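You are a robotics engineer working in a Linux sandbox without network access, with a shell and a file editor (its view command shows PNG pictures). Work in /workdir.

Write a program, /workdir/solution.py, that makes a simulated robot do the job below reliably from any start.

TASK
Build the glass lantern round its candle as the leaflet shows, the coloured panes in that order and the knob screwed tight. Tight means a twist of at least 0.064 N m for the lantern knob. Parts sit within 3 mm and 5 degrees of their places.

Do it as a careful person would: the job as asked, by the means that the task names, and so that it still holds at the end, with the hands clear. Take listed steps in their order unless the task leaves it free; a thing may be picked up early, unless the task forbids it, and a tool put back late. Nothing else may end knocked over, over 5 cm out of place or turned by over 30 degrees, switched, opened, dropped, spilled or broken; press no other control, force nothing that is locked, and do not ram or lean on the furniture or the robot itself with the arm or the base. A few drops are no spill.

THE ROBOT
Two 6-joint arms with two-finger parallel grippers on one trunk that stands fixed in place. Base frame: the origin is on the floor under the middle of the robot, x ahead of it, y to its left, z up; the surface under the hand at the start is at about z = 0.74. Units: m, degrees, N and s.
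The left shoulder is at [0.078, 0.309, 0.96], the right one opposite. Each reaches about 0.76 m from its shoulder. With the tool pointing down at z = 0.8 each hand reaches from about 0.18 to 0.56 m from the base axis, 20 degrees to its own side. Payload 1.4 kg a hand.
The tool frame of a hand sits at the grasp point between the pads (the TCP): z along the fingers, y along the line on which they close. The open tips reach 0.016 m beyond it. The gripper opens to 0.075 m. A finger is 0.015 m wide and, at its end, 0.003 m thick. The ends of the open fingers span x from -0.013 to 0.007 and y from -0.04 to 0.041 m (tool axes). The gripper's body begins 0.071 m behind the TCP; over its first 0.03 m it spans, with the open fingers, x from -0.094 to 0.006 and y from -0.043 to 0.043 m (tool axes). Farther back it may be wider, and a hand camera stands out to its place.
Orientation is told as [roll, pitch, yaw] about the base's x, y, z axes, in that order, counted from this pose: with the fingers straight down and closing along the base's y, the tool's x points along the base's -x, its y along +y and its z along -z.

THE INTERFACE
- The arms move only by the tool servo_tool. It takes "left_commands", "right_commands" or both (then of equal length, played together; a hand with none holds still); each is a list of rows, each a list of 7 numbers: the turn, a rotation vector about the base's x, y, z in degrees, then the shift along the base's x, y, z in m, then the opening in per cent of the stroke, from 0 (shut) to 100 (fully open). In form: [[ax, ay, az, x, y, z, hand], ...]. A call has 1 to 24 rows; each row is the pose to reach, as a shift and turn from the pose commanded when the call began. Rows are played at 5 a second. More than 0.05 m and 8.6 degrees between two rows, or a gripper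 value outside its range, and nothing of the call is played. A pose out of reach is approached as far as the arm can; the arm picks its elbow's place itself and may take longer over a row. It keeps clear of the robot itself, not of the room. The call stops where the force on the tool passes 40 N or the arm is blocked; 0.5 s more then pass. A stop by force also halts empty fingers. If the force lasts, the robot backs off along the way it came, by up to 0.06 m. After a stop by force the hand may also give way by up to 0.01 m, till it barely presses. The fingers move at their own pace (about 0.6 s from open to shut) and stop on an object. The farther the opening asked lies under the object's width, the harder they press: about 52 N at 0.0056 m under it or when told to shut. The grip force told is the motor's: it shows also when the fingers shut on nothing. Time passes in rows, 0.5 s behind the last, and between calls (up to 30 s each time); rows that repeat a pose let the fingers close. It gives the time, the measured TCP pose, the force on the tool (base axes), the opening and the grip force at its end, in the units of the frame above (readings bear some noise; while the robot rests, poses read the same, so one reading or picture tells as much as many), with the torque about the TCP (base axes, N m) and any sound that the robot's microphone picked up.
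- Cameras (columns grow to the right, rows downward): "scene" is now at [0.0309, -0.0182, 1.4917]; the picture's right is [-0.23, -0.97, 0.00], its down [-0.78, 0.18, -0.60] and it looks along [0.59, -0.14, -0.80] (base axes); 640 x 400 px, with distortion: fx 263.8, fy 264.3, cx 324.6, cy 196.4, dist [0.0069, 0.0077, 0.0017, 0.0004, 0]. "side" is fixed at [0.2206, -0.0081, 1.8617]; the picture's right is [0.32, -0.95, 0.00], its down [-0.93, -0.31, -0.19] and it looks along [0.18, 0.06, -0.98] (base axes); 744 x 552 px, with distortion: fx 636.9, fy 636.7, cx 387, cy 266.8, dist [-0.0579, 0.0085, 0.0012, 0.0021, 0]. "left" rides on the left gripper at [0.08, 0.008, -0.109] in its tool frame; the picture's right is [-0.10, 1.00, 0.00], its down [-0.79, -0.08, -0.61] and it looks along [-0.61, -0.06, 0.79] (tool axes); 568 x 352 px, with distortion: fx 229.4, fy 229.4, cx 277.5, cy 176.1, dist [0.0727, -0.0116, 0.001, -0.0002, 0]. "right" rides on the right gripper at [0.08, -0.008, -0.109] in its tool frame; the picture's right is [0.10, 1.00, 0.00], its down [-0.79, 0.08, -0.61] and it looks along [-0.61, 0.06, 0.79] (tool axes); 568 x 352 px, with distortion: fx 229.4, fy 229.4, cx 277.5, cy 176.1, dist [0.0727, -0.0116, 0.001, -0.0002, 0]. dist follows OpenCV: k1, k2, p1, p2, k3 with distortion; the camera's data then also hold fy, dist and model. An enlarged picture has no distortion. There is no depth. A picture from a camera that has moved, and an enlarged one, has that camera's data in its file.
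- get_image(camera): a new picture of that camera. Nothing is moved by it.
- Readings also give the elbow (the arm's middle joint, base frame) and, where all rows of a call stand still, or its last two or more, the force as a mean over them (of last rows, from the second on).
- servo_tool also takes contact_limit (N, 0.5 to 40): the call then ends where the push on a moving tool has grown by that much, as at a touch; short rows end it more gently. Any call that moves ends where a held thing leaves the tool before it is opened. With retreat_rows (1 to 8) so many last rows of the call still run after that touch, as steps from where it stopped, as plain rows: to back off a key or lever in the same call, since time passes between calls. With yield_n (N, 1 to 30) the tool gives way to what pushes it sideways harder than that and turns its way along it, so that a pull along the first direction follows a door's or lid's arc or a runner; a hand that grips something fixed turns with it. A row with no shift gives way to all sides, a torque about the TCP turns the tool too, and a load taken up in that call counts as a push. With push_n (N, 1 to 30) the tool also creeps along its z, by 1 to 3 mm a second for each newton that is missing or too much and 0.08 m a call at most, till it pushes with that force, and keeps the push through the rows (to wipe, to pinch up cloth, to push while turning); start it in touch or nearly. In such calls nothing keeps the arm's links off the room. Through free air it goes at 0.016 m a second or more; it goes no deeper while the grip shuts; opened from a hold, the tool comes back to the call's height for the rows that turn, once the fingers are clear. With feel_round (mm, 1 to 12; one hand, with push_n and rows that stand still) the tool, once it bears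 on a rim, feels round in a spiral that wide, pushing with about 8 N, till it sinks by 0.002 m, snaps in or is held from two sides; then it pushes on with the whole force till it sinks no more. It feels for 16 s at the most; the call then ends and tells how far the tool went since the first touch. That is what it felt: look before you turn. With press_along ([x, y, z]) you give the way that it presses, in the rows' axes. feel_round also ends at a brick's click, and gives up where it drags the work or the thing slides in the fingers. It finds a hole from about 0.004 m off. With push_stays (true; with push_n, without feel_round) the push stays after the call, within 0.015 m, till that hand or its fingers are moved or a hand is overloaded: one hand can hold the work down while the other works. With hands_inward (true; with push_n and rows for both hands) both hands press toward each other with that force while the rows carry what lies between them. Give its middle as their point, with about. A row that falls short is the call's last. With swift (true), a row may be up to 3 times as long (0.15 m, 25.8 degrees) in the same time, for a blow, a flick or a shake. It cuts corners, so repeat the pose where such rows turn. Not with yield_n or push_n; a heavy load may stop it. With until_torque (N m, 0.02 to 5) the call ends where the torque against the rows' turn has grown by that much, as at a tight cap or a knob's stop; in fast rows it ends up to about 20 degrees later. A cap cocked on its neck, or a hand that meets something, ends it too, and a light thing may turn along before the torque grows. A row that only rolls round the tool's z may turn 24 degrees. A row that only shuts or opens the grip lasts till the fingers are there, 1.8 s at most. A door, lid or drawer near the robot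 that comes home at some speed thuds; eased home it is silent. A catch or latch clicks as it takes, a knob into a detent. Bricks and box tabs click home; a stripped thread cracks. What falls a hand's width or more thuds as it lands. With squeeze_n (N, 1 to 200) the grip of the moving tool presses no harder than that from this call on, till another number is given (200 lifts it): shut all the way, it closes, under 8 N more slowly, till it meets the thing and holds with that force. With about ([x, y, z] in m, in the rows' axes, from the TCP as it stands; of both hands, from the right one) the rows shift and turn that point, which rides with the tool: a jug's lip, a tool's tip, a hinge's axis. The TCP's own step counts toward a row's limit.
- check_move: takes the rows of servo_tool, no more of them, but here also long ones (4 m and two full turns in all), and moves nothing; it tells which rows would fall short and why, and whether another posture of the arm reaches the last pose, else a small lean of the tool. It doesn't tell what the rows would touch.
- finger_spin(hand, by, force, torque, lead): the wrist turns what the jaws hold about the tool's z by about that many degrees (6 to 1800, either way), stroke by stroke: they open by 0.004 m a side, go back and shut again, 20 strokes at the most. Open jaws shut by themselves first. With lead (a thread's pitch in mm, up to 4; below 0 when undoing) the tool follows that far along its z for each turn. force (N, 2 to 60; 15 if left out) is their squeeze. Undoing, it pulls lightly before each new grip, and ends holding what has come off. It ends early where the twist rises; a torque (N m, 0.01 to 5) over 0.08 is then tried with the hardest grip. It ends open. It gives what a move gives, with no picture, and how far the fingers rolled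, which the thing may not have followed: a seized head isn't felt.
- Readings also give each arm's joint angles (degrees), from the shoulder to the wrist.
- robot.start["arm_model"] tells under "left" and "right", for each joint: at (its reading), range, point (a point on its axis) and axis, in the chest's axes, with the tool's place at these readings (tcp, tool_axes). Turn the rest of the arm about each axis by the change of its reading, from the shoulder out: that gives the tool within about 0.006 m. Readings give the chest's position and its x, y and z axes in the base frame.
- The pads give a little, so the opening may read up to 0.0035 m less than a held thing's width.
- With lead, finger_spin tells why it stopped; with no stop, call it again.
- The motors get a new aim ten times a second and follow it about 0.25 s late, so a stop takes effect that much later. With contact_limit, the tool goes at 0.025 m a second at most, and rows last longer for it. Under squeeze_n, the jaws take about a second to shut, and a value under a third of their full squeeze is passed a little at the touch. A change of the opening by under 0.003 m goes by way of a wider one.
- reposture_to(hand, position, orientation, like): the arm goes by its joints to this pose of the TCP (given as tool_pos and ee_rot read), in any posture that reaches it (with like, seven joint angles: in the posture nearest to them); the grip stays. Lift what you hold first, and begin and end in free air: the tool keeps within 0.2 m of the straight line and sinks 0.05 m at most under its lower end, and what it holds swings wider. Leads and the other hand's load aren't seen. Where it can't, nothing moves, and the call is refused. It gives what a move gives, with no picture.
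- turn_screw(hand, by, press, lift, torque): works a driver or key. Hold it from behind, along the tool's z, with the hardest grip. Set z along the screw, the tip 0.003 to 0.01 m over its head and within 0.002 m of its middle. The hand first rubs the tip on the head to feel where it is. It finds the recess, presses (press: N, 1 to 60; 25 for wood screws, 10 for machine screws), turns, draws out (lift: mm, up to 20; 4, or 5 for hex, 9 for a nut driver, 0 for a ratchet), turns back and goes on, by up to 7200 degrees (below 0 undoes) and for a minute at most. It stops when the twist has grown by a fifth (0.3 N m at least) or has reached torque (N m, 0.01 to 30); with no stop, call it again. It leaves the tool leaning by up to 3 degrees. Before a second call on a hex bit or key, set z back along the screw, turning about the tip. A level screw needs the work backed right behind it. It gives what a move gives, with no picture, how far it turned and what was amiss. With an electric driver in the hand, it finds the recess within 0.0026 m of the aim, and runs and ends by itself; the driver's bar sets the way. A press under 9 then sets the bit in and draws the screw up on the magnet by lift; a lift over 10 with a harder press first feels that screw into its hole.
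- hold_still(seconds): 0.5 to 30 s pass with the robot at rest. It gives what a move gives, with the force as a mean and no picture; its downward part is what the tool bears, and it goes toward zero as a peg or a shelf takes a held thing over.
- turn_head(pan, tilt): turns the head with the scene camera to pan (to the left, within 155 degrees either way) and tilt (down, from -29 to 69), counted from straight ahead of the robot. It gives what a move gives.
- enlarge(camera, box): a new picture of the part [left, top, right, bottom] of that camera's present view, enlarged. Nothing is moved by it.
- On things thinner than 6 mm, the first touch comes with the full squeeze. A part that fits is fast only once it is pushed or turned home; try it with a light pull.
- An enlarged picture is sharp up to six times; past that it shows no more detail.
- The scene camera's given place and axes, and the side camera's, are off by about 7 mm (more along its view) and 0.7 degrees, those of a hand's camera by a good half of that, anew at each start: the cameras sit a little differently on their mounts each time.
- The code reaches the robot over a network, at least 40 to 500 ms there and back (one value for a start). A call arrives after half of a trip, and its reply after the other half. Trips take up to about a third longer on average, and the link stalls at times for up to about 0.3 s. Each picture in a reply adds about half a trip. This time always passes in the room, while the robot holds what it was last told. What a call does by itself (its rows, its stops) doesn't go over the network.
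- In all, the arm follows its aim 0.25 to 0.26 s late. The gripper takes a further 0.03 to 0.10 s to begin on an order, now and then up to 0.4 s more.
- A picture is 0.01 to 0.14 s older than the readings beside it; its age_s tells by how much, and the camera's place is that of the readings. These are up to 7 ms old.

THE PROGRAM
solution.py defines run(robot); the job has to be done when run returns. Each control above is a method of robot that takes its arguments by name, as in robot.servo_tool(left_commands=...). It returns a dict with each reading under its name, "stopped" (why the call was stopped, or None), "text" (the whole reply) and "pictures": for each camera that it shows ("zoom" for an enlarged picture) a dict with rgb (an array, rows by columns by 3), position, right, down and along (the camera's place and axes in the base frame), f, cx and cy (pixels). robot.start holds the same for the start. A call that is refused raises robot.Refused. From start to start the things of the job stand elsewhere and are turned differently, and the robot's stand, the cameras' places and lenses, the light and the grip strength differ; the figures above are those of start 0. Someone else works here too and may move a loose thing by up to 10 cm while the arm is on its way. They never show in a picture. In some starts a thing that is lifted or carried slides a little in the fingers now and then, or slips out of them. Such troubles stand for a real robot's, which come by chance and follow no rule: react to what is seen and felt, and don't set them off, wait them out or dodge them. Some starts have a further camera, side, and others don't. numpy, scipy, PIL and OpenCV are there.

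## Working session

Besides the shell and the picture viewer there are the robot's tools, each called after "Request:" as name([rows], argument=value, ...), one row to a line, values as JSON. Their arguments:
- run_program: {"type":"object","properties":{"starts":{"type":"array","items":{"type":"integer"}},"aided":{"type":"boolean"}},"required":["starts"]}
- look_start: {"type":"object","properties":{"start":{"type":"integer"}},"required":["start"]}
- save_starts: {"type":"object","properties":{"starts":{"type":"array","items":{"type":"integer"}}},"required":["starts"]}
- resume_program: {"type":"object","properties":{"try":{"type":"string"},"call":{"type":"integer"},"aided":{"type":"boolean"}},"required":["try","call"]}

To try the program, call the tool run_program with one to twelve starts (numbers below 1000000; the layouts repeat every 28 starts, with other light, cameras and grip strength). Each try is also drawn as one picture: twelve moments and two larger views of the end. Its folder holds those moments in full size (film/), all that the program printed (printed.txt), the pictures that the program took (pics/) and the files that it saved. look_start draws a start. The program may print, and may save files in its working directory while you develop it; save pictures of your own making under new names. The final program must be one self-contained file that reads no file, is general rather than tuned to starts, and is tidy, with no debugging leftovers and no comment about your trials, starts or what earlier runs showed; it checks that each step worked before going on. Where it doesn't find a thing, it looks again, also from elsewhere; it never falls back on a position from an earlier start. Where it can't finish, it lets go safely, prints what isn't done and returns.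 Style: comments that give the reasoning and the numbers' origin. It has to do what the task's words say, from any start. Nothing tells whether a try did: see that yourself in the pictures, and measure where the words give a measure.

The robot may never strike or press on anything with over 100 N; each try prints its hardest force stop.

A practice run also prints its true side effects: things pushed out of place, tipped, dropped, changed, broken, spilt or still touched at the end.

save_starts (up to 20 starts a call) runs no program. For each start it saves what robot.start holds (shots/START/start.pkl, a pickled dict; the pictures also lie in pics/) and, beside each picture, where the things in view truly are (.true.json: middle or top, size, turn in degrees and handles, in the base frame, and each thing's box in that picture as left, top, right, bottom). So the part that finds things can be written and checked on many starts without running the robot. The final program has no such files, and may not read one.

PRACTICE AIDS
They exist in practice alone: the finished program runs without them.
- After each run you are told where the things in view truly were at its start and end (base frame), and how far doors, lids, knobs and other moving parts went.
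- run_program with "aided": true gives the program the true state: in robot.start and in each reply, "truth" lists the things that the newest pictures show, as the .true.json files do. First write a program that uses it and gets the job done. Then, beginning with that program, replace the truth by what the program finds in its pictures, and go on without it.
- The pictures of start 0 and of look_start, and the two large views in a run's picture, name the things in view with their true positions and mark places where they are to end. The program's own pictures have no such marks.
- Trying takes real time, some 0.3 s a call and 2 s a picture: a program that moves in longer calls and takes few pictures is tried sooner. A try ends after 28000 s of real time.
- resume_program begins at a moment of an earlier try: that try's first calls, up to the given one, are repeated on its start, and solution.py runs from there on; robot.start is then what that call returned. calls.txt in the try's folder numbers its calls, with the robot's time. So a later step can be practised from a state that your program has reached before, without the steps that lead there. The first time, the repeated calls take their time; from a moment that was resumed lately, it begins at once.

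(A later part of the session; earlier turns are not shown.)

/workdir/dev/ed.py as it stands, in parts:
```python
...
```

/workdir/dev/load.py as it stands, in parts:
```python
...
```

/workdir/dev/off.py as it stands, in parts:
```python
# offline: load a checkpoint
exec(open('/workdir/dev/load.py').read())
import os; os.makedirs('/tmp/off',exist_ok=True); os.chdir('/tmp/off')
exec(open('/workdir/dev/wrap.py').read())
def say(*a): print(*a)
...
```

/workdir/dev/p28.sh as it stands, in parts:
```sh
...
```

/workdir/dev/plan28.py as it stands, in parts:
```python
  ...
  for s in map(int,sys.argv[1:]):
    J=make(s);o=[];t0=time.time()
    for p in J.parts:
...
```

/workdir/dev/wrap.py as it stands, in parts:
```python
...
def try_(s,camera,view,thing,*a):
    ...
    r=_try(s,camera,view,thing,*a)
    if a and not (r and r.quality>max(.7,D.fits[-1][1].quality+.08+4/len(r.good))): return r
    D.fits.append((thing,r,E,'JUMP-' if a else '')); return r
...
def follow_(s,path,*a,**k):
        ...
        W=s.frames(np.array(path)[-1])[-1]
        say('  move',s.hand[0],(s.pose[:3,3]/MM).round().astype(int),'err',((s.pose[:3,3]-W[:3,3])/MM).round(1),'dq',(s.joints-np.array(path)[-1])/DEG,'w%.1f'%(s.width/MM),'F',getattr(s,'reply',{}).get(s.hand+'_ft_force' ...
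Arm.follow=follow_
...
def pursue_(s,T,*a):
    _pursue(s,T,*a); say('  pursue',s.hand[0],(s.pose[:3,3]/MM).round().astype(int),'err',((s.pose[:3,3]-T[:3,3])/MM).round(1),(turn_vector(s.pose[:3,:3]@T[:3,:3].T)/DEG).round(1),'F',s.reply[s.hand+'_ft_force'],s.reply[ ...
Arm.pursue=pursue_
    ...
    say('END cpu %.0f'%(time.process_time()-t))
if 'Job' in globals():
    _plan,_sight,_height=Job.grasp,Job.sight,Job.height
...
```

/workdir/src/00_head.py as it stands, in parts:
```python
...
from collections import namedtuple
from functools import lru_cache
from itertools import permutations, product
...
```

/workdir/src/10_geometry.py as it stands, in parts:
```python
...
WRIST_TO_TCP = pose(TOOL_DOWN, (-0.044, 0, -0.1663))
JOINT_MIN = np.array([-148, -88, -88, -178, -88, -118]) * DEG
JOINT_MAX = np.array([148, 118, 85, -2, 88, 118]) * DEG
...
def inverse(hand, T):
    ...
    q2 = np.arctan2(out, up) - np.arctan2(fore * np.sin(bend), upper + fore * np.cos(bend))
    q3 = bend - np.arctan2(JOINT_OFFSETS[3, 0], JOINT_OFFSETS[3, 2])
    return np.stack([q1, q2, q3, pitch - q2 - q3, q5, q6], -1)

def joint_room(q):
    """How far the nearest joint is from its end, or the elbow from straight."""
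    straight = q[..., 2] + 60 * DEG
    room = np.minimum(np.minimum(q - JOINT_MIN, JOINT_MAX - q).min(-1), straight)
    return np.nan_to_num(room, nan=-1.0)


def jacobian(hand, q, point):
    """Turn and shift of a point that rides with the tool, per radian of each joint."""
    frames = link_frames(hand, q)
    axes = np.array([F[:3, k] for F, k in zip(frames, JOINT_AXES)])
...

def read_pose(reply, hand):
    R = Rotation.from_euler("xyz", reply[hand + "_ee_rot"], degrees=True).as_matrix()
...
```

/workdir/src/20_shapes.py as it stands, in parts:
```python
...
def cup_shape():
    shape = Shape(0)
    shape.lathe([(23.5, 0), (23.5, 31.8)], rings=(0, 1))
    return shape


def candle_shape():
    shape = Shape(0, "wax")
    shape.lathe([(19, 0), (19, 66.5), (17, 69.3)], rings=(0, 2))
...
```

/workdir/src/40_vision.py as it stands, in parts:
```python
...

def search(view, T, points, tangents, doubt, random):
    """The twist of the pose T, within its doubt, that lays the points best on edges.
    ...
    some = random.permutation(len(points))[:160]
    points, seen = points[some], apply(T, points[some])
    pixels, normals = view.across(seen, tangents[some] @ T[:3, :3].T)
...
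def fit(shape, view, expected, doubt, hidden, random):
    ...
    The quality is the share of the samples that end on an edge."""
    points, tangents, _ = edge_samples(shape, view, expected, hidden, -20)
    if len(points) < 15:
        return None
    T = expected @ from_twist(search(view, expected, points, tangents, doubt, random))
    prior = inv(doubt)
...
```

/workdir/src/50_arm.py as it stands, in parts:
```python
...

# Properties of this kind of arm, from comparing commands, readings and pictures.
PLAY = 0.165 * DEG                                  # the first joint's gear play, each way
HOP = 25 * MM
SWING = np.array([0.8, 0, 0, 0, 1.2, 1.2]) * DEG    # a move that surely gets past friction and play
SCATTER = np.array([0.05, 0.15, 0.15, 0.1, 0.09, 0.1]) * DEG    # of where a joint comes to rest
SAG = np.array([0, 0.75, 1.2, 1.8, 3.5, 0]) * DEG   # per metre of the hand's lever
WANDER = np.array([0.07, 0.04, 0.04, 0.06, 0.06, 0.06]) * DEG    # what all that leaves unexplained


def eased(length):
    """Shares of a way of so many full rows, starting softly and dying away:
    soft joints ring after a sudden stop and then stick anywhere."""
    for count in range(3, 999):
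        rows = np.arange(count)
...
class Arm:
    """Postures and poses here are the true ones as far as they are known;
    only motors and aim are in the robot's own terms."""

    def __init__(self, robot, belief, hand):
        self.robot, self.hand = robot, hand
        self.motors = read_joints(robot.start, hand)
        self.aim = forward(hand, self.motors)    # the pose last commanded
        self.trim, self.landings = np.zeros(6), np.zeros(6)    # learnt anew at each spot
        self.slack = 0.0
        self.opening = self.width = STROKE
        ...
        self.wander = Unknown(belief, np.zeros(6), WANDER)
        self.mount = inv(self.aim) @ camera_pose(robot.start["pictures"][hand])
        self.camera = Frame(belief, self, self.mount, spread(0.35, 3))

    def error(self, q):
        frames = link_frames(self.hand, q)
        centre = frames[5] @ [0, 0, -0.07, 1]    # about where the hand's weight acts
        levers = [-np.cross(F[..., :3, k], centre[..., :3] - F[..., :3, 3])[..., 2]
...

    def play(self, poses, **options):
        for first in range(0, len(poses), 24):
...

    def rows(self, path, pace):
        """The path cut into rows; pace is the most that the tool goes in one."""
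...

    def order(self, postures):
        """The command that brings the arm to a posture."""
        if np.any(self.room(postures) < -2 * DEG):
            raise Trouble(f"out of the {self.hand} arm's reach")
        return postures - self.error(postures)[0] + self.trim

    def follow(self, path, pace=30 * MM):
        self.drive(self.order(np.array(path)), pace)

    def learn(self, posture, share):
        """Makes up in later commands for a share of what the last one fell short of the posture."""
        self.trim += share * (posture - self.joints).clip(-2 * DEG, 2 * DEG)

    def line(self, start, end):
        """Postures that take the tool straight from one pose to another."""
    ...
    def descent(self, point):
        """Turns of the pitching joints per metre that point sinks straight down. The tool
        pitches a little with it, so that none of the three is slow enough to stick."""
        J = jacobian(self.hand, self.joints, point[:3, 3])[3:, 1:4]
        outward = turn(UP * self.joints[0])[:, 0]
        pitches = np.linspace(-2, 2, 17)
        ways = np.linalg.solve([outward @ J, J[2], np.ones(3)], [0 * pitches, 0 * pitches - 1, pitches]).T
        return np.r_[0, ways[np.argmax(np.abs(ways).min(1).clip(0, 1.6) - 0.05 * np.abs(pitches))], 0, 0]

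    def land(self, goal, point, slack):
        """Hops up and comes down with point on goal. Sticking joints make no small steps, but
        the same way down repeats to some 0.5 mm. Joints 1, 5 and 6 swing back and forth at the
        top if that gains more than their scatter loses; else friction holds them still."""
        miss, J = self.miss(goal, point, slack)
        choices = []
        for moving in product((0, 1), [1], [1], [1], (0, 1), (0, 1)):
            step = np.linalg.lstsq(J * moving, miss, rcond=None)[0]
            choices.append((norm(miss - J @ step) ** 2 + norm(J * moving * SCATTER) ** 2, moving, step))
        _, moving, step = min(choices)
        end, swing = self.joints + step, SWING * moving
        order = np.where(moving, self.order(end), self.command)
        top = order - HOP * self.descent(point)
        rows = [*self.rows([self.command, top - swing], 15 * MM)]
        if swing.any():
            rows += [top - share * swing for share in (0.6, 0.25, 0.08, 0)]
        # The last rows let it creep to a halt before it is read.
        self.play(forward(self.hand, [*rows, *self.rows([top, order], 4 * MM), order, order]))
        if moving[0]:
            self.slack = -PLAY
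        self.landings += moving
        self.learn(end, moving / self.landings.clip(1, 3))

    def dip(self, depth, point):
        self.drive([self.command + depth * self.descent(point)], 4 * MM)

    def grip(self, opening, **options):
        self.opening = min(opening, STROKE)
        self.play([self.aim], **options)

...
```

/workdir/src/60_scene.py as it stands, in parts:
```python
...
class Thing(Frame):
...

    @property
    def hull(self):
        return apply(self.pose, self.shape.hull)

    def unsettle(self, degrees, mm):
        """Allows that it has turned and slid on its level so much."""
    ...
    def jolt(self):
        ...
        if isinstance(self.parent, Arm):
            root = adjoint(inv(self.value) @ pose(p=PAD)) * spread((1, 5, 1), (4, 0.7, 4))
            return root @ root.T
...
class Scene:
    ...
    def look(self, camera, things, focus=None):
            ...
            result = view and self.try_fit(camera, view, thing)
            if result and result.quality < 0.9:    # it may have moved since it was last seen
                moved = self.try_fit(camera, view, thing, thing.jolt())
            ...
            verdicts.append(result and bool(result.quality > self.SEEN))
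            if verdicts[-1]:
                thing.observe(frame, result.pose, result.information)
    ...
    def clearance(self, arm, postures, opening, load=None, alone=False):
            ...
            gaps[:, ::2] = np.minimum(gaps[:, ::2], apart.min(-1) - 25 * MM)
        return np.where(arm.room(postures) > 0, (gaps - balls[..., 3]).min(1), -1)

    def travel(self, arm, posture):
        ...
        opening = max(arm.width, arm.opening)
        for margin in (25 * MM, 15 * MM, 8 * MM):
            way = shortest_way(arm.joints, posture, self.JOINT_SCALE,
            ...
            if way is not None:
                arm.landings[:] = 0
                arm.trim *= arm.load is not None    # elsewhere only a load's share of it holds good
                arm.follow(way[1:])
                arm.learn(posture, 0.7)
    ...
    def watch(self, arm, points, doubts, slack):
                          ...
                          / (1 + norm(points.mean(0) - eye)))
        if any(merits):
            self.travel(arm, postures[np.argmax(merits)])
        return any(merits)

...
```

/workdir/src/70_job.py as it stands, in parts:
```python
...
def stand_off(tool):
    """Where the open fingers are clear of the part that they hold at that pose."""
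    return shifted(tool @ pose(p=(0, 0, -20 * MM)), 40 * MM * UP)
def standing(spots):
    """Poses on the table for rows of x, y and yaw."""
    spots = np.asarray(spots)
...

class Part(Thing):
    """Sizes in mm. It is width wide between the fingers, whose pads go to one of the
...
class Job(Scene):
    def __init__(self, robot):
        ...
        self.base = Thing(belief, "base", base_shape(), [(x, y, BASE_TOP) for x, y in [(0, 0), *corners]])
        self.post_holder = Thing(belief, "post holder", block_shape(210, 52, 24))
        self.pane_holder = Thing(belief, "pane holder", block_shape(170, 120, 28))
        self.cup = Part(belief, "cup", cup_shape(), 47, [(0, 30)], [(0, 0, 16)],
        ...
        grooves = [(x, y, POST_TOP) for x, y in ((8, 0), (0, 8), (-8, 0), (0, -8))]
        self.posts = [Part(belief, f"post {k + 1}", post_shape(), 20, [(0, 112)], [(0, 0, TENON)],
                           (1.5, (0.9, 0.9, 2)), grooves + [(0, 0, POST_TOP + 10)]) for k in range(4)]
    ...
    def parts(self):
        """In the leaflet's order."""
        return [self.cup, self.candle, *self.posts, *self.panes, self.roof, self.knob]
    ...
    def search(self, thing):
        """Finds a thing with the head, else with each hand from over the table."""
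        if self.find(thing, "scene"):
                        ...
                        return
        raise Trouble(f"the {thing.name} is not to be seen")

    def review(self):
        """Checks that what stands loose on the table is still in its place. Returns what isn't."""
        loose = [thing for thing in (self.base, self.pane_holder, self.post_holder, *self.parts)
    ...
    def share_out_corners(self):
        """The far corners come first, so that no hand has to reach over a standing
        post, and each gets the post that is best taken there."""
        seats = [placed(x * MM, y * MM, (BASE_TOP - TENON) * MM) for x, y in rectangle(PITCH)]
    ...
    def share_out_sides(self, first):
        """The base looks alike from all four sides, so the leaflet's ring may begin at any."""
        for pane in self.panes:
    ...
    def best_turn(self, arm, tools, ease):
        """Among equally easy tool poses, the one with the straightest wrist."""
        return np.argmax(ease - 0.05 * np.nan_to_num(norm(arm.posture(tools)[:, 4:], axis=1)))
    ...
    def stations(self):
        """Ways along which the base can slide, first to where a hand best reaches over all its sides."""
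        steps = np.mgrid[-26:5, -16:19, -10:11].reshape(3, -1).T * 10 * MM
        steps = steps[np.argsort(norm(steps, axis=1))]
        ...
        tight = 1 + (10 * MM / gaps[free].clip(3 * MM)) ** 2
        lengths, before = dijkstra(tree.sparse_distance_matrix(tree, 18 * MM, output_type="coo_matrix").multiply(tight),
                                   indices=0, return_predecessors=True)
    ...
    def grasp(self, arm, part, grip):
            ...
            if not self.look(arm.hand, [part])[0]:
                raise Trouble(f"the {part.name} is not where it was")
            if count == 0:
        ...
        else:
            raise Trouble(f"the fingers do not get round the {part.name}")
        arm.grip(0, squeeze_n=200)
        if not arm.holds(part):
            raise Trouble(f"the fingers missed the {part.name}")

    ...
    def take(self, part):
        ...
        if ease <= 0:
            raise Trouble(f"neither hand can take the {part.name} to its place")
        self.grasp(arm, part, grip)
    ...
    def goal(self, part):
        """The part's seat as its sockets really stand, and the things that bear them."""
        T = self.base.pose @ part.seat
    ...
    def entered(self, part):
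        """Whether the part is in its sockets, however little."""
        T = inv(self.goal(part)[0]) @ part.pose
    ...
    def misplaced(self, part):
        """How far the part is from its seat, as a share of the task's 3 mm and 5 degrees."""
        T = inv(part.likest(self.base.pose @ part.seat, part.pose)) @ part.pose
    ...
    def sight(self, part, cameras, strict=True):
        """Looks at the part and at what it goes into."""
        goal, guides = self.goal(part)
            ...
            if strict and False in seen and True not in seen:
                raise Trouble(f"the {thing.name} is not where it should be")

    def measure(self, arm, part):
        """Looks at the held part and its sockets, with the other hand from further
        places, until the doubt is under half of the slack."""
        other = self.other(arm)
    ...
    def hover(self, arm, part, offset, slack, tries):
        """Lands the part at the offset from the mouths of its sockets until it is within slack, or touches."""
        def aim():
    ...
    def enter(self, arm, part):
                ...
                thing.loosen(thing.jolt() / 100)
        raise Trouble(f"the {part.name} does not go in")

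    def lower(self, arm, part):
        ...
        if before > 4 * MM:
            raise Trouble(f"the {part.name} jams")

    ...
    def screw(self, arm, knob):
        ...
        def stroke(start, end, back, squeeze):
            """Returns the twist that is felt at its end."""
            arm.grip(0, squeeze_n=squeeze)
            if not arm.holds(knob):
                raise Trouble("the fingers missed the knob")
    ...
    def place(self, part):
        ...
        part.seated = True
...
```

```bash
cd /workdir; cp -r src /tmp/src_023; cat > /tmp/e.py <<'E'
import sys; sys.path.insert(0,'/workdir/dev')
from ed import *
between('10','def joint_room(q):','def jacobian','''def joint_room(q):
    """How far the nearest joint is from its end. A nearly straight elbow turns much for
    little reach, so for it each 5 mm of reach to spare, after the first, count as 3 degrees."""
    bend = np.maximum(q[..., 2] - ELBOW_STRAIGHT, 0)
    spare = norm(JOINT_OFFSETS[2:4], axis=1).sum() * (1 - np.cos(bend / 2))
    room = np.minimum(np.minimum(q - JOINT_MIN, JOINT_MAX - q).min(-1), (spare / (5 * MM) - 1) * 3 * DEG)
    return np.nan_to_num(room, nan=-1.0)


''')
sub('10','bend - np.arctan2(JOINT_OFFSETS[3, 0], JOINT_OFFSETS[3, 2])','bend + ELBOW_STRAIGHT')
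sub('10','JOINT_MIN = np.array([-148, -88, -88, -178, -88, -118]) * DEG','''ELBOW_STRAIGHT = -np.arctan2(JOINT_OFFSETS[3, 0], JOINT_OFFSETS[3, 2])
JOINT_MIN = np.array([-148, -88, -72, -178, -88, -118]) * DEG    # the elbow stays bent''')
sub('20','''rings=(0, 1))
    return shape


def candle''','''rings=(0, 1))
    shape.ring(21.25, 31.8)
    return shape


def candle''')
# vision
between('40','def search(view','    points, seen = points[some]','''def search(view, T, samples, doubt, random):
    """The twist of the pose T, within its doubt, that lays the samples best on edges.
    Random poses are bred with a shrinking tolerance."""
    points, tangents, numbers = samples
    # Short edges get more than their share: they alone fix a long thing lengthwise.
    shares = np.cumsum(np.bincount(numbers)[numbers] ** -0.5)
    some = np.searchsorted(shares, np.linspace(0, shares[-1], 160))
''')
sub('40','''    points, tangents, _ = edge_samples(shape, view, expected, hidden, -20)
    if len(points) < 15:
        return None
    T = expected @ from_twist(search(view, expected, points, tangents, doubt, random))''','''    samples = edge_samples(shape, view, expected, hidden, -20)
    if len(samples[0]) < 15:
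        return None
    T = expected @ from_twist(search(view, expected, samples, doubt, random))''')
# arm
between('50','# Properties of this kind','def eased','''# Properties of this kind of arm, from comparing commands, readings and pictures.
PLAY = 0.165 * DEG                                    # the first joint's gear play, each way
STIFFNESS = np.array([80, 80, 80, 10, 10, 10])        # N m per radian
LAG = np.array([0.3, 0.8, 0.55, 0.45, 0.25, 0.15]) * DEG       # by friction, after a slow move
SCATTER = np.array([0.05, 0.15, 0.15, 0.1, 0.09, 0.1]) * DEG   # of where a joint comes to rest
SAG = np.array([0, 0.75, 1.2, 1.8, 3.5, 0]) * DEG     # of the links, per metre of the hand's lever
WANDER = np.array([0.07, 0.04, 0.04, 0.06, 0.06, 0.06]) * DEG  # what all that leaves unexplained
# Moves that surely get past friction and play: upward, and of the joints that don't pitch.
HOP = 25 * MM
SWING = np.array([0.8, 0, 0, 0, 1.2, 1.2]) * DEG


''')
between('50','    """Postures and poses here','        self.slack = 0.0','''    """Postures and poses here are the true ones as far as they are known;
    only motors and command are in the robot's own terms."""

    def __init__(self, robot, belief, hand):
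        self.robot, self.hand = robot, hand
        self.motors = self.command = read_joints(robot.start, hand)
        self.lag = LAG.copy()
        self.forget_spot()
''')
sub('50','inv(self.aim) @ camera_pose','inv(forward(hand, self.motors)) @ camera_pose')
sub('50','''    def error(self, q):
''','''    def forget_spot(self):
        """What makes up for friction is learnt anew at each spot."""
        self.trim = np.zeros(6)    # added to the commands of plain moves
        self.lead = np.zeros(6)    # the same for landings
        self.landings = np.zeros(6)
        self.pitch = None

    def error(self, q):
        """How far the links stand from the motors, and the levers of the hand's weight."""
''')
sub('50','''    @property
    def command(self):
        return inverse(self.hand, self.aim)

''','')
between('50','    def play(self','    def rows(self','''    def play(self, commands, **options):
        """Plays joint commands as rows. None may be out of range: that would cut the call short."""
        commands = np.clip(commands, JOINT_MIN + DEG, JOINT_MAX - DEG)
        for some in np.split(commands, range(24, len(commands), 24)):
            start = forward(self.hand, self.command)
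            rows = [np.r_[turn_vector(T[:3, :3] @ start[:3, :3].T) / DEG,
                          T[:3, 3] - start[:3, 3], 100 * self.opening / STROKE].tolist()
                    for T in forward(self.hand, some)]
            self.reply = self.robot.servo_tool(**{self.hand + "_commands": rows}, **options)
            self.command, self.width = some[-1], self.reply[self.hand + "_width"]
            self.note(read_joints(self.reply, self.hand))
            if self.reply["stopped"] or "out of reach" in self.reply["text"]:
                self.command = self.motors
                raise Trouble(f"the {self.hand} arm {self.reply['stopped'] or 'fell short'}")
            if self.load and not self.holds(self.load):
                raise Trouble(f"the {self.load.name} has left the fingers")

''')
between('50','    def order(self','    def learn(self','''    def order(self, postures):
        """The command that would bring the arm to a posture if there were no friction."""
        if np.any(self.room(postures) < -2.9 * DEG):
            raise Trouble(f"out of the {self.hand} arm's reach")
        command = postures - self.error(postures)[0]
        if self.load:
            centre = apply(self.load.value, self.load.shape.middle)
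            command += self.load.weight * -levers(self.hand, postures, centre) / STIFFNESS
        return command

    def follow(self, path, pace=30 * MM):
        self.drive(self.order(np.array(path)) + self.trim, pace)

''')
between('50','''        frames = link_frames(self.hand, q)
        centre = frames[5]''','    @property','''        lever = levers(self.hand, q, np.array([-44, 0, -96]) * MM)    # about where that weight acts
        return self.zero.value + self.wander.value + self.sag.value * lever, lever

''')
sub('50','command += self.load.weight * -levers','command -= self.load.weight * levers')
sub('10','def read_pose','''def levers(hand, q, point):
    """The torque on each joint per newton of weight at a point that rides with the tool."""
    frames = link_frames(hand, q)
    centre = (frames[-1] @ np.r_[point, 1])[..., :3]
    return np.stack([-np.cross(F[..., :3, k], centre - F[..., :3, 3])[..., 2]
                     for F, k in zip(frames, JOINT_AXES)], -1)


def read_pose''')
between('50','        """Turns of the pitching joints','    def dip(self','''        """Turns of the pitching joints per metre that point sinks straight down. The tool
        pitches a little with it, so that none of the three is slow enough to stick. That
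        pitch is kept for the spot, since the lag changes sides with a joint's direction."""
        J = jacobian(self.hand, self.joints, point[:3, 3])[3:, 1:4]
        outward = turn(UP * self.joints[0])[:, 0]
        pitches = np.linspace(-2, 2, 17)
        ways = np.linalg.solve([outward @ J, J[2], np.ones(3)], [0 * pitches, 0 * pitches - 1, pitches]).T
        if self.pitch is None:
            briskness = (np.abs(ways) * HOP / LAG[1:4]).min(1).clip(0, 3.5)
            self.pitch = np.argmax(briskness - 0.1 * np.abs(pitches))
        return np.r_[0, ways[self.pitch], 0, 0]

    def land(self, goal, point, slack):
        """Hops up and comes down with point on goal. Sticking joints make no small steps, but
        the same way down repeats to some 0.5 mm. Joints 1, 5 and 6 swing back and forth at the
        top if that gains more than their scatter loses; else friction holds them still."""
        miss, J = self.miss(goal, point, slack)
        choices = []
        for moving in product((0, 1), [1], [1], [1], (0, 1), (0, 1)):
            step = np.linalg.lstsq(J * moving, miss, rcond=None)[0]
            choices.append((norm(miss - J @ step) ** 2 + norm(J * moving * SCATTER) ** 2, moving, step))
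        _, moving, step = min(choices)
        end, swing, down = self.joints + step, SWING * moving, HOP * self.descent(point)
        self.lead = np.where(self.landings, self.lead, self.lag * np.sign(down + SWING))
        order = np.where(moving, self.order(end) + self.lead, self.command)
        rows = [*self.rows([self.command, order - down - swing], 15 * MM)]
        if swing.any():
            rows += [order - down - share * swing for share in (0.6, 0.25, 0.08, 0)]
        # The last rows let it creep to a halt before it is read.
        self.play([*rows, *self.rows([order - down, order], 4 * MM), order, order])
        if moving[0]:
            self.slack = -PLAY
        self.landings += moving
        self.lead += moving / self.landings.clip(1.3, 3) * (end - self.joints).clip(-DEG, DEG)
        self.lag += 0.1 * ((self.lead * np.sign(down + SWING)).clip(0, 2 * LAG) - self.lag) * moving

''')
sub('50','self.play([self.aim], **options)','self.play([self.command], **options)')
# scene
sub('60','spread((1, 5, 1), (4, 0.7, 4))','spread((1, 5, 1), (6, 0.7, 6))')
between('60','            if result and result.quality < 0.9:','            if verdicts[-1]:','''            if result and result.quality < 0.96:
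                # It may have moved since it was last seen. That is believed if it
                # mends a good share of the samples that found no edge.
                moved = self.try_fit(camera, view, thing, thing.jolt())
                gain = min(0.08, 0.35 * (1 - result.quality)) + 4 / len(result.good)
                if moved and moved.quality > max(0.7, result.quality + gain):
                    thing.loosen(thing.jolt())
                    result = moved
            seen = result and bool(result.quality > self.SEEN)
            verdicts.append(seen if seen or (result and len(result.good) > 40) else None)
''')
sub('60','''        return np.where(arm.room(postures) > 0, (gaps - balls[..., 3]).min(1), -1)''','''        # A joint's end counts like an obstacle, at 4 mm a degree.
        return np.fmin((gaps - balls[..., 3]).min(1), (arm.room(postures) / DEG + 3) * 4 * MM)''')
sub('60','''                arm.landings[:] = 0
                arm.trim *= arm.load is not None    # elsewhere only a load's share of it holds good
''','''                arm.forget_spot()
''')
sub('60','for margin in (25 * MM, 15 * MM, 8 * MM):','for margin in np.array([25, 20, 15, 10, 6, 6]) * MM:')
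sub('60','''        if any(merits):
            self.travel(arm, postures[np.argmax(merits)])
        return any(merits)''','''        for k in np.argsort(merits)[:-4:-1]:
            with suppress(Trouble):    # there may be no way to the best one
                if merits[k]:
                    self.travel(arm, postures[k])
                    return True
        return False''')
sub('00','from functools','from contextlib import contextmanager, suppress\nfrom functools')
E
python3 /tmp/e.py; cat > /tmp/a.py <<'E'
exec(open('/workdir/dev/off.py').read())
J=ck('023_start58',292); p=J.arms['left'].load
for i in range(3): J=ck('023_start58',292); J.random=np.random.default_rng(i); relook(J,'023_start58',293,'left',[J.arms['left'].load])
for i in range(3): J=ck('023_start38',472); J.random=np.random.default_rng(i); relook(J,'023_start38',473,'left',[J.arms['left'].load])
E
python3 /tmp/a.py
```

```text
  look left post_3:0.84/173[-1.6 -0.5 0.4 | 0.4 -0.3 1.1] JUMP-post_3:0.99/165[-0.0 -0.1 -0.2 | 0.1 2.3 -9.8]
  look left post_3:0.84/173[0.4 -0.7 0.8 | 0.4 0.8 -1.0] JUMP-post_3:0.99/165[-0.0 -0.1 -0.3 | 0.1 2.3 -9.8]
  look left post_3:0.83/173[0.3 -0.7 0.7 | 0.4 0.9 -1.2] JUMP-post_3:0.99/165[-0.0 -0.1 -0.2 | 0.1 2.3 -9.8]
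  look left green_pane:0.57/81[0.7 0.1 -0.3 | 0.1 -1.1 -0.1] JUMP-green_pane:0.89/79[-1.9 -0.5 -0.5 | 3.7 -3.8 -5.5]
  look left green_pane:0.57/81[0.7 0.1 -0.3 | 0.1 -1.1 -0.1] JUMP-green_pane:0.83/76[0.1 11.4 0.2 | -21.4 -0.9 -6.4]
  look left green_pane:0.57/81[0.7 0.1 -0.3 | 0.1 -1.1 -0.1] JUMP-green_pane:0.83/76[0.1 11.3 0.2 | -21.1 -0.9 -6.4]
```

```bash
cd /workdir; cat > /tmp/e.py <<'E'
import sys; sys.path.insert(0,'/workdir/dev')
from ed import *
sub('60','''spread((1, 5, 1), (6, 0.7, 6))
            return root @ root.T''','''spread((1, 4, 1), (3, 0.7, 3))
            return root @ root.T + np.diag(spread(0, (0, 0, 8)) ** 2)''')
E
python3 /tmp/e.py; rm src/70_job.py
cat > src/70_kit.py <<'E'


# ---------------------------------------------------------------- the kit

class Part(Thing):
    """A thing that the hands move. Sizes go in as mm.

    width    between the fingers
    weight   in N, from how far the arm sags under it
    spots    where the pads may go, the best first
    marks    where it enters its sockets (x, y), and depth how far
    slack    how far it may be off and still enter: turns in degrees, shifts
    short    how high over its seat it is let go, because the fingers get no lower
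    """

    def __init__(self, belief, name, shape, width, weight, spots, depth=0, slack=(2, (0.9, 0.9, 2)),
                 marks=((0, 0),), sockets=(), short=0):
        super().__init__(belief, name, shape, sockets)
        self.width, self.opening, self.weight = width * MM, (width + 18) * MM, weight
        self.marks, self.depth, self.short = at_height(marks, 0), depth * MM, short * MM
        self.slack = spread(*slack) * [1, 1, 1 if shape.symmetry else 10, 1, 1, 1]
        choices = np.array([(*spot, tilt) for spot in spots for tilt in range(0, 81, 5)]) * [MM, MM, MM, DEG]
        self.grips = np.array([pose(turn([0, -tilt, 0]) @ TOOL_DOWN, spot) @ pose(p=-PAD)
                               for *spot, tilt in choices])
        # At a tilt of 15 degrees the hand's camera sees most; a low grip outlasts a slide.
        self.merits = 1 - np.abs(choices - [*choices[0, :3], 15 * DEG]) @ [2, 0, 12, 0.15]
        self.home = None                # the parent and the pose that it was taken from
        self.host = self.seat = None    # the thing that it goes into, and its pose there
        self.seated = False

    @property
    def held(self):
        return isinstance(self.parent, Arm)

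    @property
    def target(self):
        return self.host.pose @ self.seat

    def rests(self):
        """The ways in which it can be picked off the table: standing, or fallen on its side."""
        lying = pose(turn([0, 90 * DEG, 0]), (-self.shape.middle[2], 0, self.width / 2))
        return [np.eye(4)] * (self.shape.symmetry == 0 or self.width > 25 * MM) + [lying]


class Kit(Scene):
    """The lantern's parts, and finding them."""

    def __init__(self, robot):
        super().__init__(robot)
        belief, corners = self.belief, rectangle(PITCH)
        self.post_holder = Thing(belief, "post holder", block_shape(210, 52, 24),
                                 [(x, 0, 24) for x in (-81, -27, 27, 81)])
        self.pane_holder = Thing(belief, "pane holder", block_shape(170, 120, 28),
                                 [(x, y, 28) for y in (-47, 47) for x in (-60, -20, 20, 60)])
        # The base is taken by the wall between its recess and one of its sides.
        self.base = Part(belief, "base", base_shape(), 51.5, 1, [(0, 50, 24), (0, -50, 24)],
                         sockets=[(x, y, BASE_TOP) for x, y in [(0, 0), *corners]])
        self.cup = Part(belief, "cup", cup_shape(), 47, 0.6, [(0, 0, 24)], 16, sockets=[(0, 0, 32)], short=6)
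        self.candle = Part(belief, "candle", candle_shape(), 38, 0.7, [(0, 0, 48)], 27.5, (2, (1.3, 1.3, 2)))
        grooves = [(x, y, POST_TOP) for x, y in ((8, 0), (0, 8), (-8, 0), (0, -8))]
        self.posts = [Part(belief, f"post {k + 1}", post_shape(), 20, 0.4, [(0, 0, 112)], TENON,
                           (1.5, (0.9, 0.9, 2)), sockets=grooves + [(0, 0, POST_TOP + 10)]) for k in range(4)]
        self.panes = [Part(belief, colour + " pane", pane_shape(colour), PANE[1], 0.9,
                           [(0, 0, 95), (20, 0, 103), (30, 0, 108), (20, 0, 114)], 125,
                           ((1.2, 0.8, 0.5), (0.7, 0.5, 2)), [(-47, 0), (47, 0)])
                      for colour in ("blue", "green", "yellow", "red")]
        self.roof = Part(belief, "roof", roof_shape(), 33, 3, [(0, 0, 55)], 10, ((1, 1, 0.7), (1, 1, 2)),
                         corners, [(0, 0, STUD_TOP)])
        self.knob = Part(belief, "knob", knob_shape(), 28, 0.7, [(0, 0, 16)], STUD_TOP - CHIMNEY_TOP,
                         (2, (0.7, 0.7, 2)))
        for part in self.parts:
            part.host = self.base
        for part, z in ((self.cup, 10), (self.candle, 14.5), (self.roof, 151), (self.knob, 151 + CHIMNEY_TOP)):
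            part.seat = placed(0, 0, z * MM)

    @property
    def parts(self):
        """In the leaflet's order."""
        return [self.cup, self.candle, *self.posts, *self.panes, self.roof, self.knob]

    def search(self, thing, rests=(np.eye(4),)):
        """Finds a thing with the head, else with each hand from over the table."""
        if self.find(thing, "scene", rests):
            return
        for arm, x in product(self.arms.values(), (0.5, 0.35)):
            focus = np.array([x, self.table[:, 1].mean() + 0.15 * SIDE[arm.hand], TABLE + 0.1])
            postures, eyes = self.viewpoints(arm, focus, 60 * MM)
            if len(postures) and not arm.load:
                self.travel(arm, postures[eyes[:, 2].argmax()])
                found = self.find(thing, arm.hand, rests)
                self.park(arm)
                if found:
                    return
        raise Trouble(f"the {thing.name} is not to be seen")

    def review(self):
        """Checks that what stands loose on the table is still in its place. Returns what isn't."""
        loose = [thing for thing in (self.base, self.pane_holder, self.post_holder, *self.parts)
                 if thing.parent is None]
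        known = [thing for thing in loose if thing.known]
        for thing, seen in zip(known, self.look("scene", known)):
            thing.known = seen or self.look("scene", [thing])[0] is not False
        return [thing for thing in loose if not thing.known]

    def survey(self):
        """Finds everything, the large things first, so that they aren't taken for small ones."""
        for arm in self.arms.values():
            self.park(arm)
        self.overview()
        for thing in (self.roof, self.base, self.pane_holder, self.post_holder):
            self.search(thing)
        for k, (post, pane) in enumerate(zip(self.posts, self.panes)):
            post.parent, pane.parent = self.post_holder, self.pane_holder
            post.reset(placed(post.parent.sockets[k, 0], 0, 9 * MM), spread((0.3, 0.3, 2), 0.5))
            pane.reset(placed(pane.parent.sockets[k, 0], 0, 8 * MM, 90 * DEG), IN_SLOT)
            post.known = pane.known = True
        for thing in (self.candle, self.cup, self.knob):
            self.search(thing)
        self.read_colours()
        for arm in self.arms.values():
            self.calibrate(arm, self.base)
            self.park(arm)

    def read_colours(self):
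        """Gives each pane the slot whose upper part shows most of its colour."""
        self.look("scene", self.panes)
        view = self.picture("scene", np.concatenate([pane.hull for pane in self.panes]))
        face = np.mgrid[-45:46:5, 0:1, 70:120:5].reshape(3, -1).T * MM
        slots = [view.index(view.pixels(apply(inv(self.cameras["scene"].pose) @ pane.pose, face)))
                 for pane in self.panes]
        votes = np.array([[view.mask(pane.shape.colour)[slot].mean() for slot in slots] for pane in self.panes])
        order = max(permutations(range(4)), key=lambda order: votes[range(4), order].sum())
        for pane, T in zip(self.panes, [self.panes[k].value for k in order]):
            pane.reset(T, IN_SLOT)
E
cat > src/80_plan.py <<'E'


# ---------------------------------------------------------------- planning
# A hand keeps its tilt from taking a part to seating it, and reaches little at the
# height of the posts' tops. "Ease" is 1 with room all round and under 0 where it can't.

EASY = 0.6
SPOT_SCALE = np.array([1, 1, 0.1])    # of x, y and yaw: the base's corners go 0.1 m per radian
HEADROOM = 38 * MM                    # over a socket's mouth, for the hops


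def stand_off(tool):
    """Where the open fingers are clear of the part that they hold at that pose."""
    return shifted(tool @ pose(p=(0, 0, -20 * MM)), 40 * MM * UP)


def standing(spots):
    """Poses on the table for rows of x, y and yaw."""
    spots = np.asarray(spots)
    T = np.tile(placed(0, 0, TABLE), (len(spots), 1, 1))
    T[:, :3, :3], T[:, :2, 3] = Rotation.from_rotvec(np.outer(spots[:, 2], UP)).as_matrix(), spots[:, :2]
    return T


def spot_of(thing):
    return np.r_[thing.pose[:2, 3], heading(thing.pose)]


def best_of(options):
    return max(options, key=lambda option: option[0])


class Planner(Kit):
    @contextmanager
    def supposing(self):
        """Inside, the things may be put anywhere in thought."""
        real = [(thing, dict(vars(thing))) for thing in self.things]
        yield
        for thing, state in real:
            vars(thing).update(state)

    def ease(self, arm, tools, opening, lift):
        """How well the hand gets to each of the tool poses, and from there lift higher."""
        postures = arm.posture(np.stack([tools, stand_off(tools), shifted(tools, UP * lift)], -3))
        ease = arm.room(postures).min(-1) / (15 * DEG)
        reached = ease > 0
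        if reached.any():
            gaps = self.clearance(arm, postures[reached].reshape(-1, 6), opening, alone=True).reshape(-1, 3).min(1)
            ease[reached] = np.where(gaps > 1 * MM, ease[reached].clip(0, 1) * (gaps / (4 * MM)).clip(0, 1) ** 0.5, -1)
        return ease

    def setting_ease(self, arm, part, grips, T=None):
        """The ease of setting the part in its seat, or down at T, for each of its turns and each grip."""
        if T is not None:
            return self.ease(arm, (T @ part.turns)[:, None] @ grips, part.opening, HEADROOM)
        tools = (shifted(part.target, part.short * UP) @ part.turns)[:, None] @ grips
        ease = self.ease(arm, tools, part.opening, part.depth + HEADROOM)
        if part is self.knob:    # it must go on clockwise from there, by 60 degrees or better 120
            onward = np.minimum.accumulate([np.roll(ease, k, 0) for k in range(9)])
            ease = np.where(onward[4] > 0, onward[4:].clip(0).mean(0), -1)
        return ease

    def best_turn(self, arm, tools, ease):
        """Among equally easy tool poses, the one with the straightest wrist."""
        return np.argmax(ease - 0.05 * np.nan_to_num(norm(arm.posture(tools)[:, 4:], axis=1)))

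    def plan(self, part, T=None):
        """The ease, arm and grip with which the part is best taken to its seat, or to T."""
        options = []
        for arm in self.arms.values():
            tools = (part.pose @ part.turns)[:, None] @ part.grips
            take = self.ease(arm, tools, part.opening, 50 * MM)
            both = take.max(0)
            can = both > 0
            both[can] = np.minimum(both[can], self.setting_ease(arm, part, part.grips[can], T).max(0))
            g = np.argmax(both * part.merits)
            grip = part.turns[self.best_turn(arm, tools[:, g], take[:, g])] @ part.grips[g]
            options.append((both[g] * part.merits[g], arm, grip))
        return best_of(options)

    def share_out_corners(self):
        """The far corners come first, so that no hand has to reach over a standing
        post, and each gets the post that is best taken there."""
        seats = [placed(x * MM, y * MM, (BASE_TOP - TENON) * MM) for x, y in rectangle(PITCH)]
        hand = min(SIDE, key=lambda hand: norm(self.post_holder.pose[:3, 3] - shoulder(hand)))
        seats.sort(key=lambda seat: -norm((self.base.pose @ seat)[:3, 3] - shoulder(hand)))
        for k, seat in enumerate(seats):
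            for post in self.posts[k:]:
                post.seat = seat
            self.posts[k:] = sorted(self.posts[k:], key=lambda post: -self.plan(post)[0])

    def share_out_sides(self, first):
        """The base looks alike from all four sides, so the leaflet's ring may begin at any."""
        for pane in self.panes:
            side = first + PANES_FROM_ABOVE.index(pane.shape.colour)
            pane.seat = placed(0, 0, 0, side * np.pi / 2) @ placed(0, PITCH / 2 * MM, BASE_TOP * MM)

    def build_in_thought(self, parts, least):
        """Seats the parts in turn and gives the ease of the hardest, if that is over least."""
        ease = 1
        for part in parts:
            if ease > least:
                ease = min(ease, self.plan(part)[0])
            part.parent, part.value = self.base, part.seat
        return ease

    def best_ring(self, least=0):
        """The ease of the hardest pane, and the side where the ring begins for that."""
        options = []
        for first in range(4):
            with self.supposing():
                self.share_out_sides(first)
                options.append((self.build_in_thought(self.panes, least), first))
            least = max(least, options[-1][0])
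        return best_of(options)

    def outlook(self, T, least):
        """The ease of the hardest of the large parts with the base at T, if that is over least."""
        with self.supposing():
            self.base.value, self.knob.known = T, False
            self.build_in_thought(self.parts[:6], 1)
            ease = self.best_ring(least)[0]
            return min(ease, self.plan(self.roof)[0]) if ease > least else ease

    def elbow_room(self, part, spots, others):
        """The gap between the part at each of the spots and each of the other things."""
        rim = carried(standing(spots), part.shape.hull[part.shape.hull[:, 2] < 8 * MM] * [1, 1, 0] + 8 * MM * UP)
        gaps = [thing.shape.distance(apply(inv(thing.pose), rim)) for thing in others]
        return np.min(gaps + [self.on_table(rim) + 10 * MM], 2)

    def stations(self, movable):
        """Ways along which the base can slide, first to where a hand best reaches over all its
        sides; each with those of the movable things that stand in it."""
        steps = np.mgrid[-26:5, -16:19, -10:11].reshape(3, -1).T * 10 * MM
        steps = steps[np.argsort(norm(steps, axis=1))]
        spots = spot_of(self.base) + steps / SPOT_SCALE
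        fixed = [thing for thing in self.things if thing.parent is None and thing not in [self.base, *movable]]
        gaps = self.elbow_room(self.base, spots, fixed).min(0)
        free = gaps >= min(6 * MM, gaps[0])
        spots, tree = spots[free], KDTree(steps[free])
        met = self.elbow_room(self.base, spots, movable)[:-1] < 10 * MM
        toll = 1 + (12 * MM / gaps[free].clip(3 * MM)) ** 2 + 3 * met.sum(0)
        graph = tree.sparse_distance_matrix(tree, 18 * MM, output_type="coo_matrix").multiply(toll)
        lengths, before = dijkstra(graph, indices=0, return_predecessors=True)
        arm = min(self.arms.values(), key=lambda arm: norm(self.pane_holder.pose[:3, 3] - shoulder(arm.hand)))
        room = np.full(len(spots), 20 * DEG)
        for pane in self.panes:
            tools = standing(spots)[:, None, None] @ (pane.seat @ pane.turns)[:, None] @ pane.grips[23:32:2]
            both = [arm.room(arm.posture(shifted(tools, UP * z))) for z in (0, pane.depth + HEADROOM)]
            room = np.minimum(room, np.min(both, 0).max((1, 2)))
        merit = room - 0.5 * norm(spots[:, :2] - shoulder(arm.hand)[:2], axis=1) - 0.3 * lengths
        for _ in range(40):
            way = [merit.argmax()]
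            if np.isfinite(merit.max()):
                while way[0]:
                    way.insert(0, before[way[0]])
                yield spots[way], [thing for thing, hit in zip(movable, met[:, way].any(1)) if hit]
            merit[norm((spots - spots[way[-1]]) * SPOT_SCALE, axis=1) < 22 * MM] = -np.inf

    def handle(self, way):
        """The ease, arm and grip with which the base is best drawn along the way."""
        base, options = self.base, []
        upright = base.grips[:, 2, 2] < -np.cos(36 * DEG)    # else no finger fits in the recess
        grips = (base.turns[:, None] @ base.grips[upright]).reshape(-1, 4, 4)
        with self.supposing():
            base.known = False
            for arm in self.arms.values():
                ease = self.ease(arm, standing([*way[::3], way[-1]])[:, None] @ grips, base.opening, 0).min(0)
                ease *= np.tile(base.merits[upright], len(base.turns))
                g = self.best_turn(arm, base.pose @ grips, ease)
                options.append((ease[g], arm, grips[g]))
        return best_of(options)

    def plan_station(self):
        """The way along which the base is best moved, if any, and what must first get out of it.
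        A move has to gain a tenth in ease, and as much again for each thing set aside."""
        best, choice = max(self.outlook(self.base.pose, 0), 0), (None, [])
        for way, met in self.stations([self.cup, self.candle, self.knob]):
            if best > EASY:
                break
            worth = 0.9 ** (1 + len(met))
            ease = worth * self.outlook(standing(way)[-1], best / worth)
            with self.supposing():
                for thing in met:
                    thing.known = False
                if ease > best and self.handle(way)[0] > 0.2:
                    best, choice = ease, (way, met)
        return choice

    def plan_aside(self, part, way):
        """The ease and the pose of a free spot to which the part can be taken now, and from
        which it can be taken to its seat in its turn, once the base has gone the way."""
        spots = np.mgrid[0.25:0.6:0.025, -0.45:0.45:0.025, 0:1].reshape(3, -1).T + [0, 0, heading(part.pose)]
        others = [thing for thing in self.things if thing.parent is None and thing is not part]
        gaps = self.elbow_room(part, spots, others).min(0)
        with self.supposing():
            for T in standing(way):
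                self.base.value = T
                gaps = np.minimum(gaps, self.elbow_room(part, spots, [self.base])[0])
        spots, best = spots[gaps > 35 * MM], (0, None)
        for T in standing(spots[np.argsort(norm(spots - spot_of(part), axis=1))]):
            with self.supposing():
                self.base.value, part.value = standing(way)[-1], T
                self.build_in_thought(self.parts[:self.parts.index(part)], 1)
                later = self.plan(part)[0]
            if later > best[0]:
                best = best_of([best, (min(later, self.plan(part, T)[0]), T)])
            if best[0] > EASY:
                break
        return best
E
cat > src/90_job.py <<'E'


# ---------------------------------------------------------------- the job

TIGHT = 0.064    # N m, as the task says


class Job(Planner):

    # ------------------------------------------------------------ taking and setting down

    def close_in(self, arm, part, grip):
        """Gets the open fingers round the part. Someone may move it at any time, so the last act is a look."""
        slack = spread(3, (2.5, 2, 2.5))
        for count in range(7):
            if not self.look(arm.hand, [part])[0]:
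                raise Trouble(f"the {part.name} is not where it was")
            if norm(arm.miss(part.pose @ grip, np.eye(4), slack)[0]) < 1.2 + 0.2 * count:
                return
            arm.land(part.pose @ grip, np.eye(4), slack)
        raise Trouble(f"the fingers do not get round the {part.name}")

    def take(self, part, ease, arm, grip):
        if ease <= 0:
            raise Trouble(f"neither hand can take the {part.name} to its place")
        self.park(self.other(arm))
        arm.opening = part.opening
        self.travel(arm, arm.posture(stand_off(part.pose @ grip)))
        part.unsettle(1, 1)
        if not self.look(arm.hand, [part])[0]:
            raise Trouble(f"the {part.name} is not where it was")
        arm.glide(part.pose @ grip)
        self.close_in(arm, part, grip)
        arm.grip(0, squeeze_n=200)
        if not arm.holds(part):
            raise Trouble(f"the fingers missed the {part.name}")
        if part.parent is not self.base:
            part.home = part.parent, part.value
        arm.load = part
        part.ride_on(arm)
        part.loosen(np.diag(spread(1, 1) ** 2))
        return arm

    def lift(self, arm, height):
        goal = shifted(arm.pose, height * UP)
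        for _ in range(3):    # friction and the load take up part of the first try
            if goal[2, 3] - arm.pose[2, 3] > 12 * MM:
                arm.pursue(goal, 8 * MM)

    def carry(self, arm, part, T=None):
        """Takes the held part over its seat, or over T; returns that pose, turned as suits the hand best."""
        for camera in ("scene", arm.hand):
            self.look(camera, [part])
        self.park(self.other(arm))
        grip = inv(part.value)
        # The fingers' clearance is judged 3 mm higher, since the grip is only that near to the plan.
        ease = self.setting_ease(arm, part, shifted(grip, 3 * MM * UP)[None], T)[:, 0]
        if ease.max() <= -0.1:
            raise Trouble(f"the {part.name} is held so that its place is out of reach")
        poses, height = (part.target @ part.turns, part.depth) if T is None else (T @ part.turns, 0)
        T = poses[self.best_turn(arm, poses @ grip, ease)]
        self.travel(arm, arm.posture(shifted(T, (height + HEADROOM - 5 * MM) * UP) @ grip))
        part.loosen(part.jolt() / 9)
        return T

    def lower(self, arm, part, T):
        """Lowers the part to T or until it stops. Each stall presses about 4 N harder."""
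        stalls = 0
        while (before := (inv(T) @ part.pose)[2, 3]) > 2 * MM and stalls < 2:
            step = min(25 * MM, before + 2 * MM)
            arm.pursue(T @ placed(0, 0, before - step) @ inv(part.value))
            stalls += before - (inv(T) @ part.pose)[2, 3] < step / 3
        if before > 15 * MM:    # less may be an unseen slide in the fingers
            raise Trouble(f"the {part.name} jams")

    def let_go(self, arm, part, host):
        arm.forget_spot()
        arm.glide(arm.pose)    # takes the strain off, or the hand would spring aside
        arm.load = None
        part.ride_on(host)
        arm.grip(part.opening)
        if host:    # it may sink the rest of the way, or stick
            sink = self.height(part) / 2
            part.value = part.value @ placed(0, 0, -sink)
            part.loosen(np.diag(spread(1, (1, 1, 1 + abs(sink) / MM)) ** 2))
        else:
            part.reset(standing([spot_of(part)])[0], spread(0.05, 0.1))
            part.unsettle(2, 3)
        arm.glide(stand_off(arm.pose))

    def put_down(self, arm, part, T):
        T = self.carry(arm, part, T)
        self.look(arm.hand, [part])
        self.lower(arm, part, T)
        self.let_go(arm, part, None)
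        if not self.look(arm.hand, [part])[0]:
            raise Trouble(f"the {part.name} is not where it was put")

    # ------------------------------------------------------------ fitting a part

    def goal(self, part):
        """The part's seat as its sockets really stand, and the things that bear them."""
        T, mouths = part.target, part.marks + part.depth * UP
        bearers = [part.host] + [other for other in self.parts if other.seated and other is not part]
        sockets = [(thing, point) for thing in bearers for point in apply(inv(T) @ thing.pose, thing.sockets)]
        guides, points = zip(*[min(sockets, key=lambda socket: norm(socket[1] - mouth)) for mouth in mouths])
        gaps = points - mouths
        yaw = np.cross(part.marks, gaps)[:, 2].sum() / ((part.marks ** 2).sum() + 1e-9)
        return T @ placed(*gaps.mean(0), yaw), list(guides)

    def height(self, part):
        return (inv(self.goal(part)[0]) @ part.pose)[2, 3]

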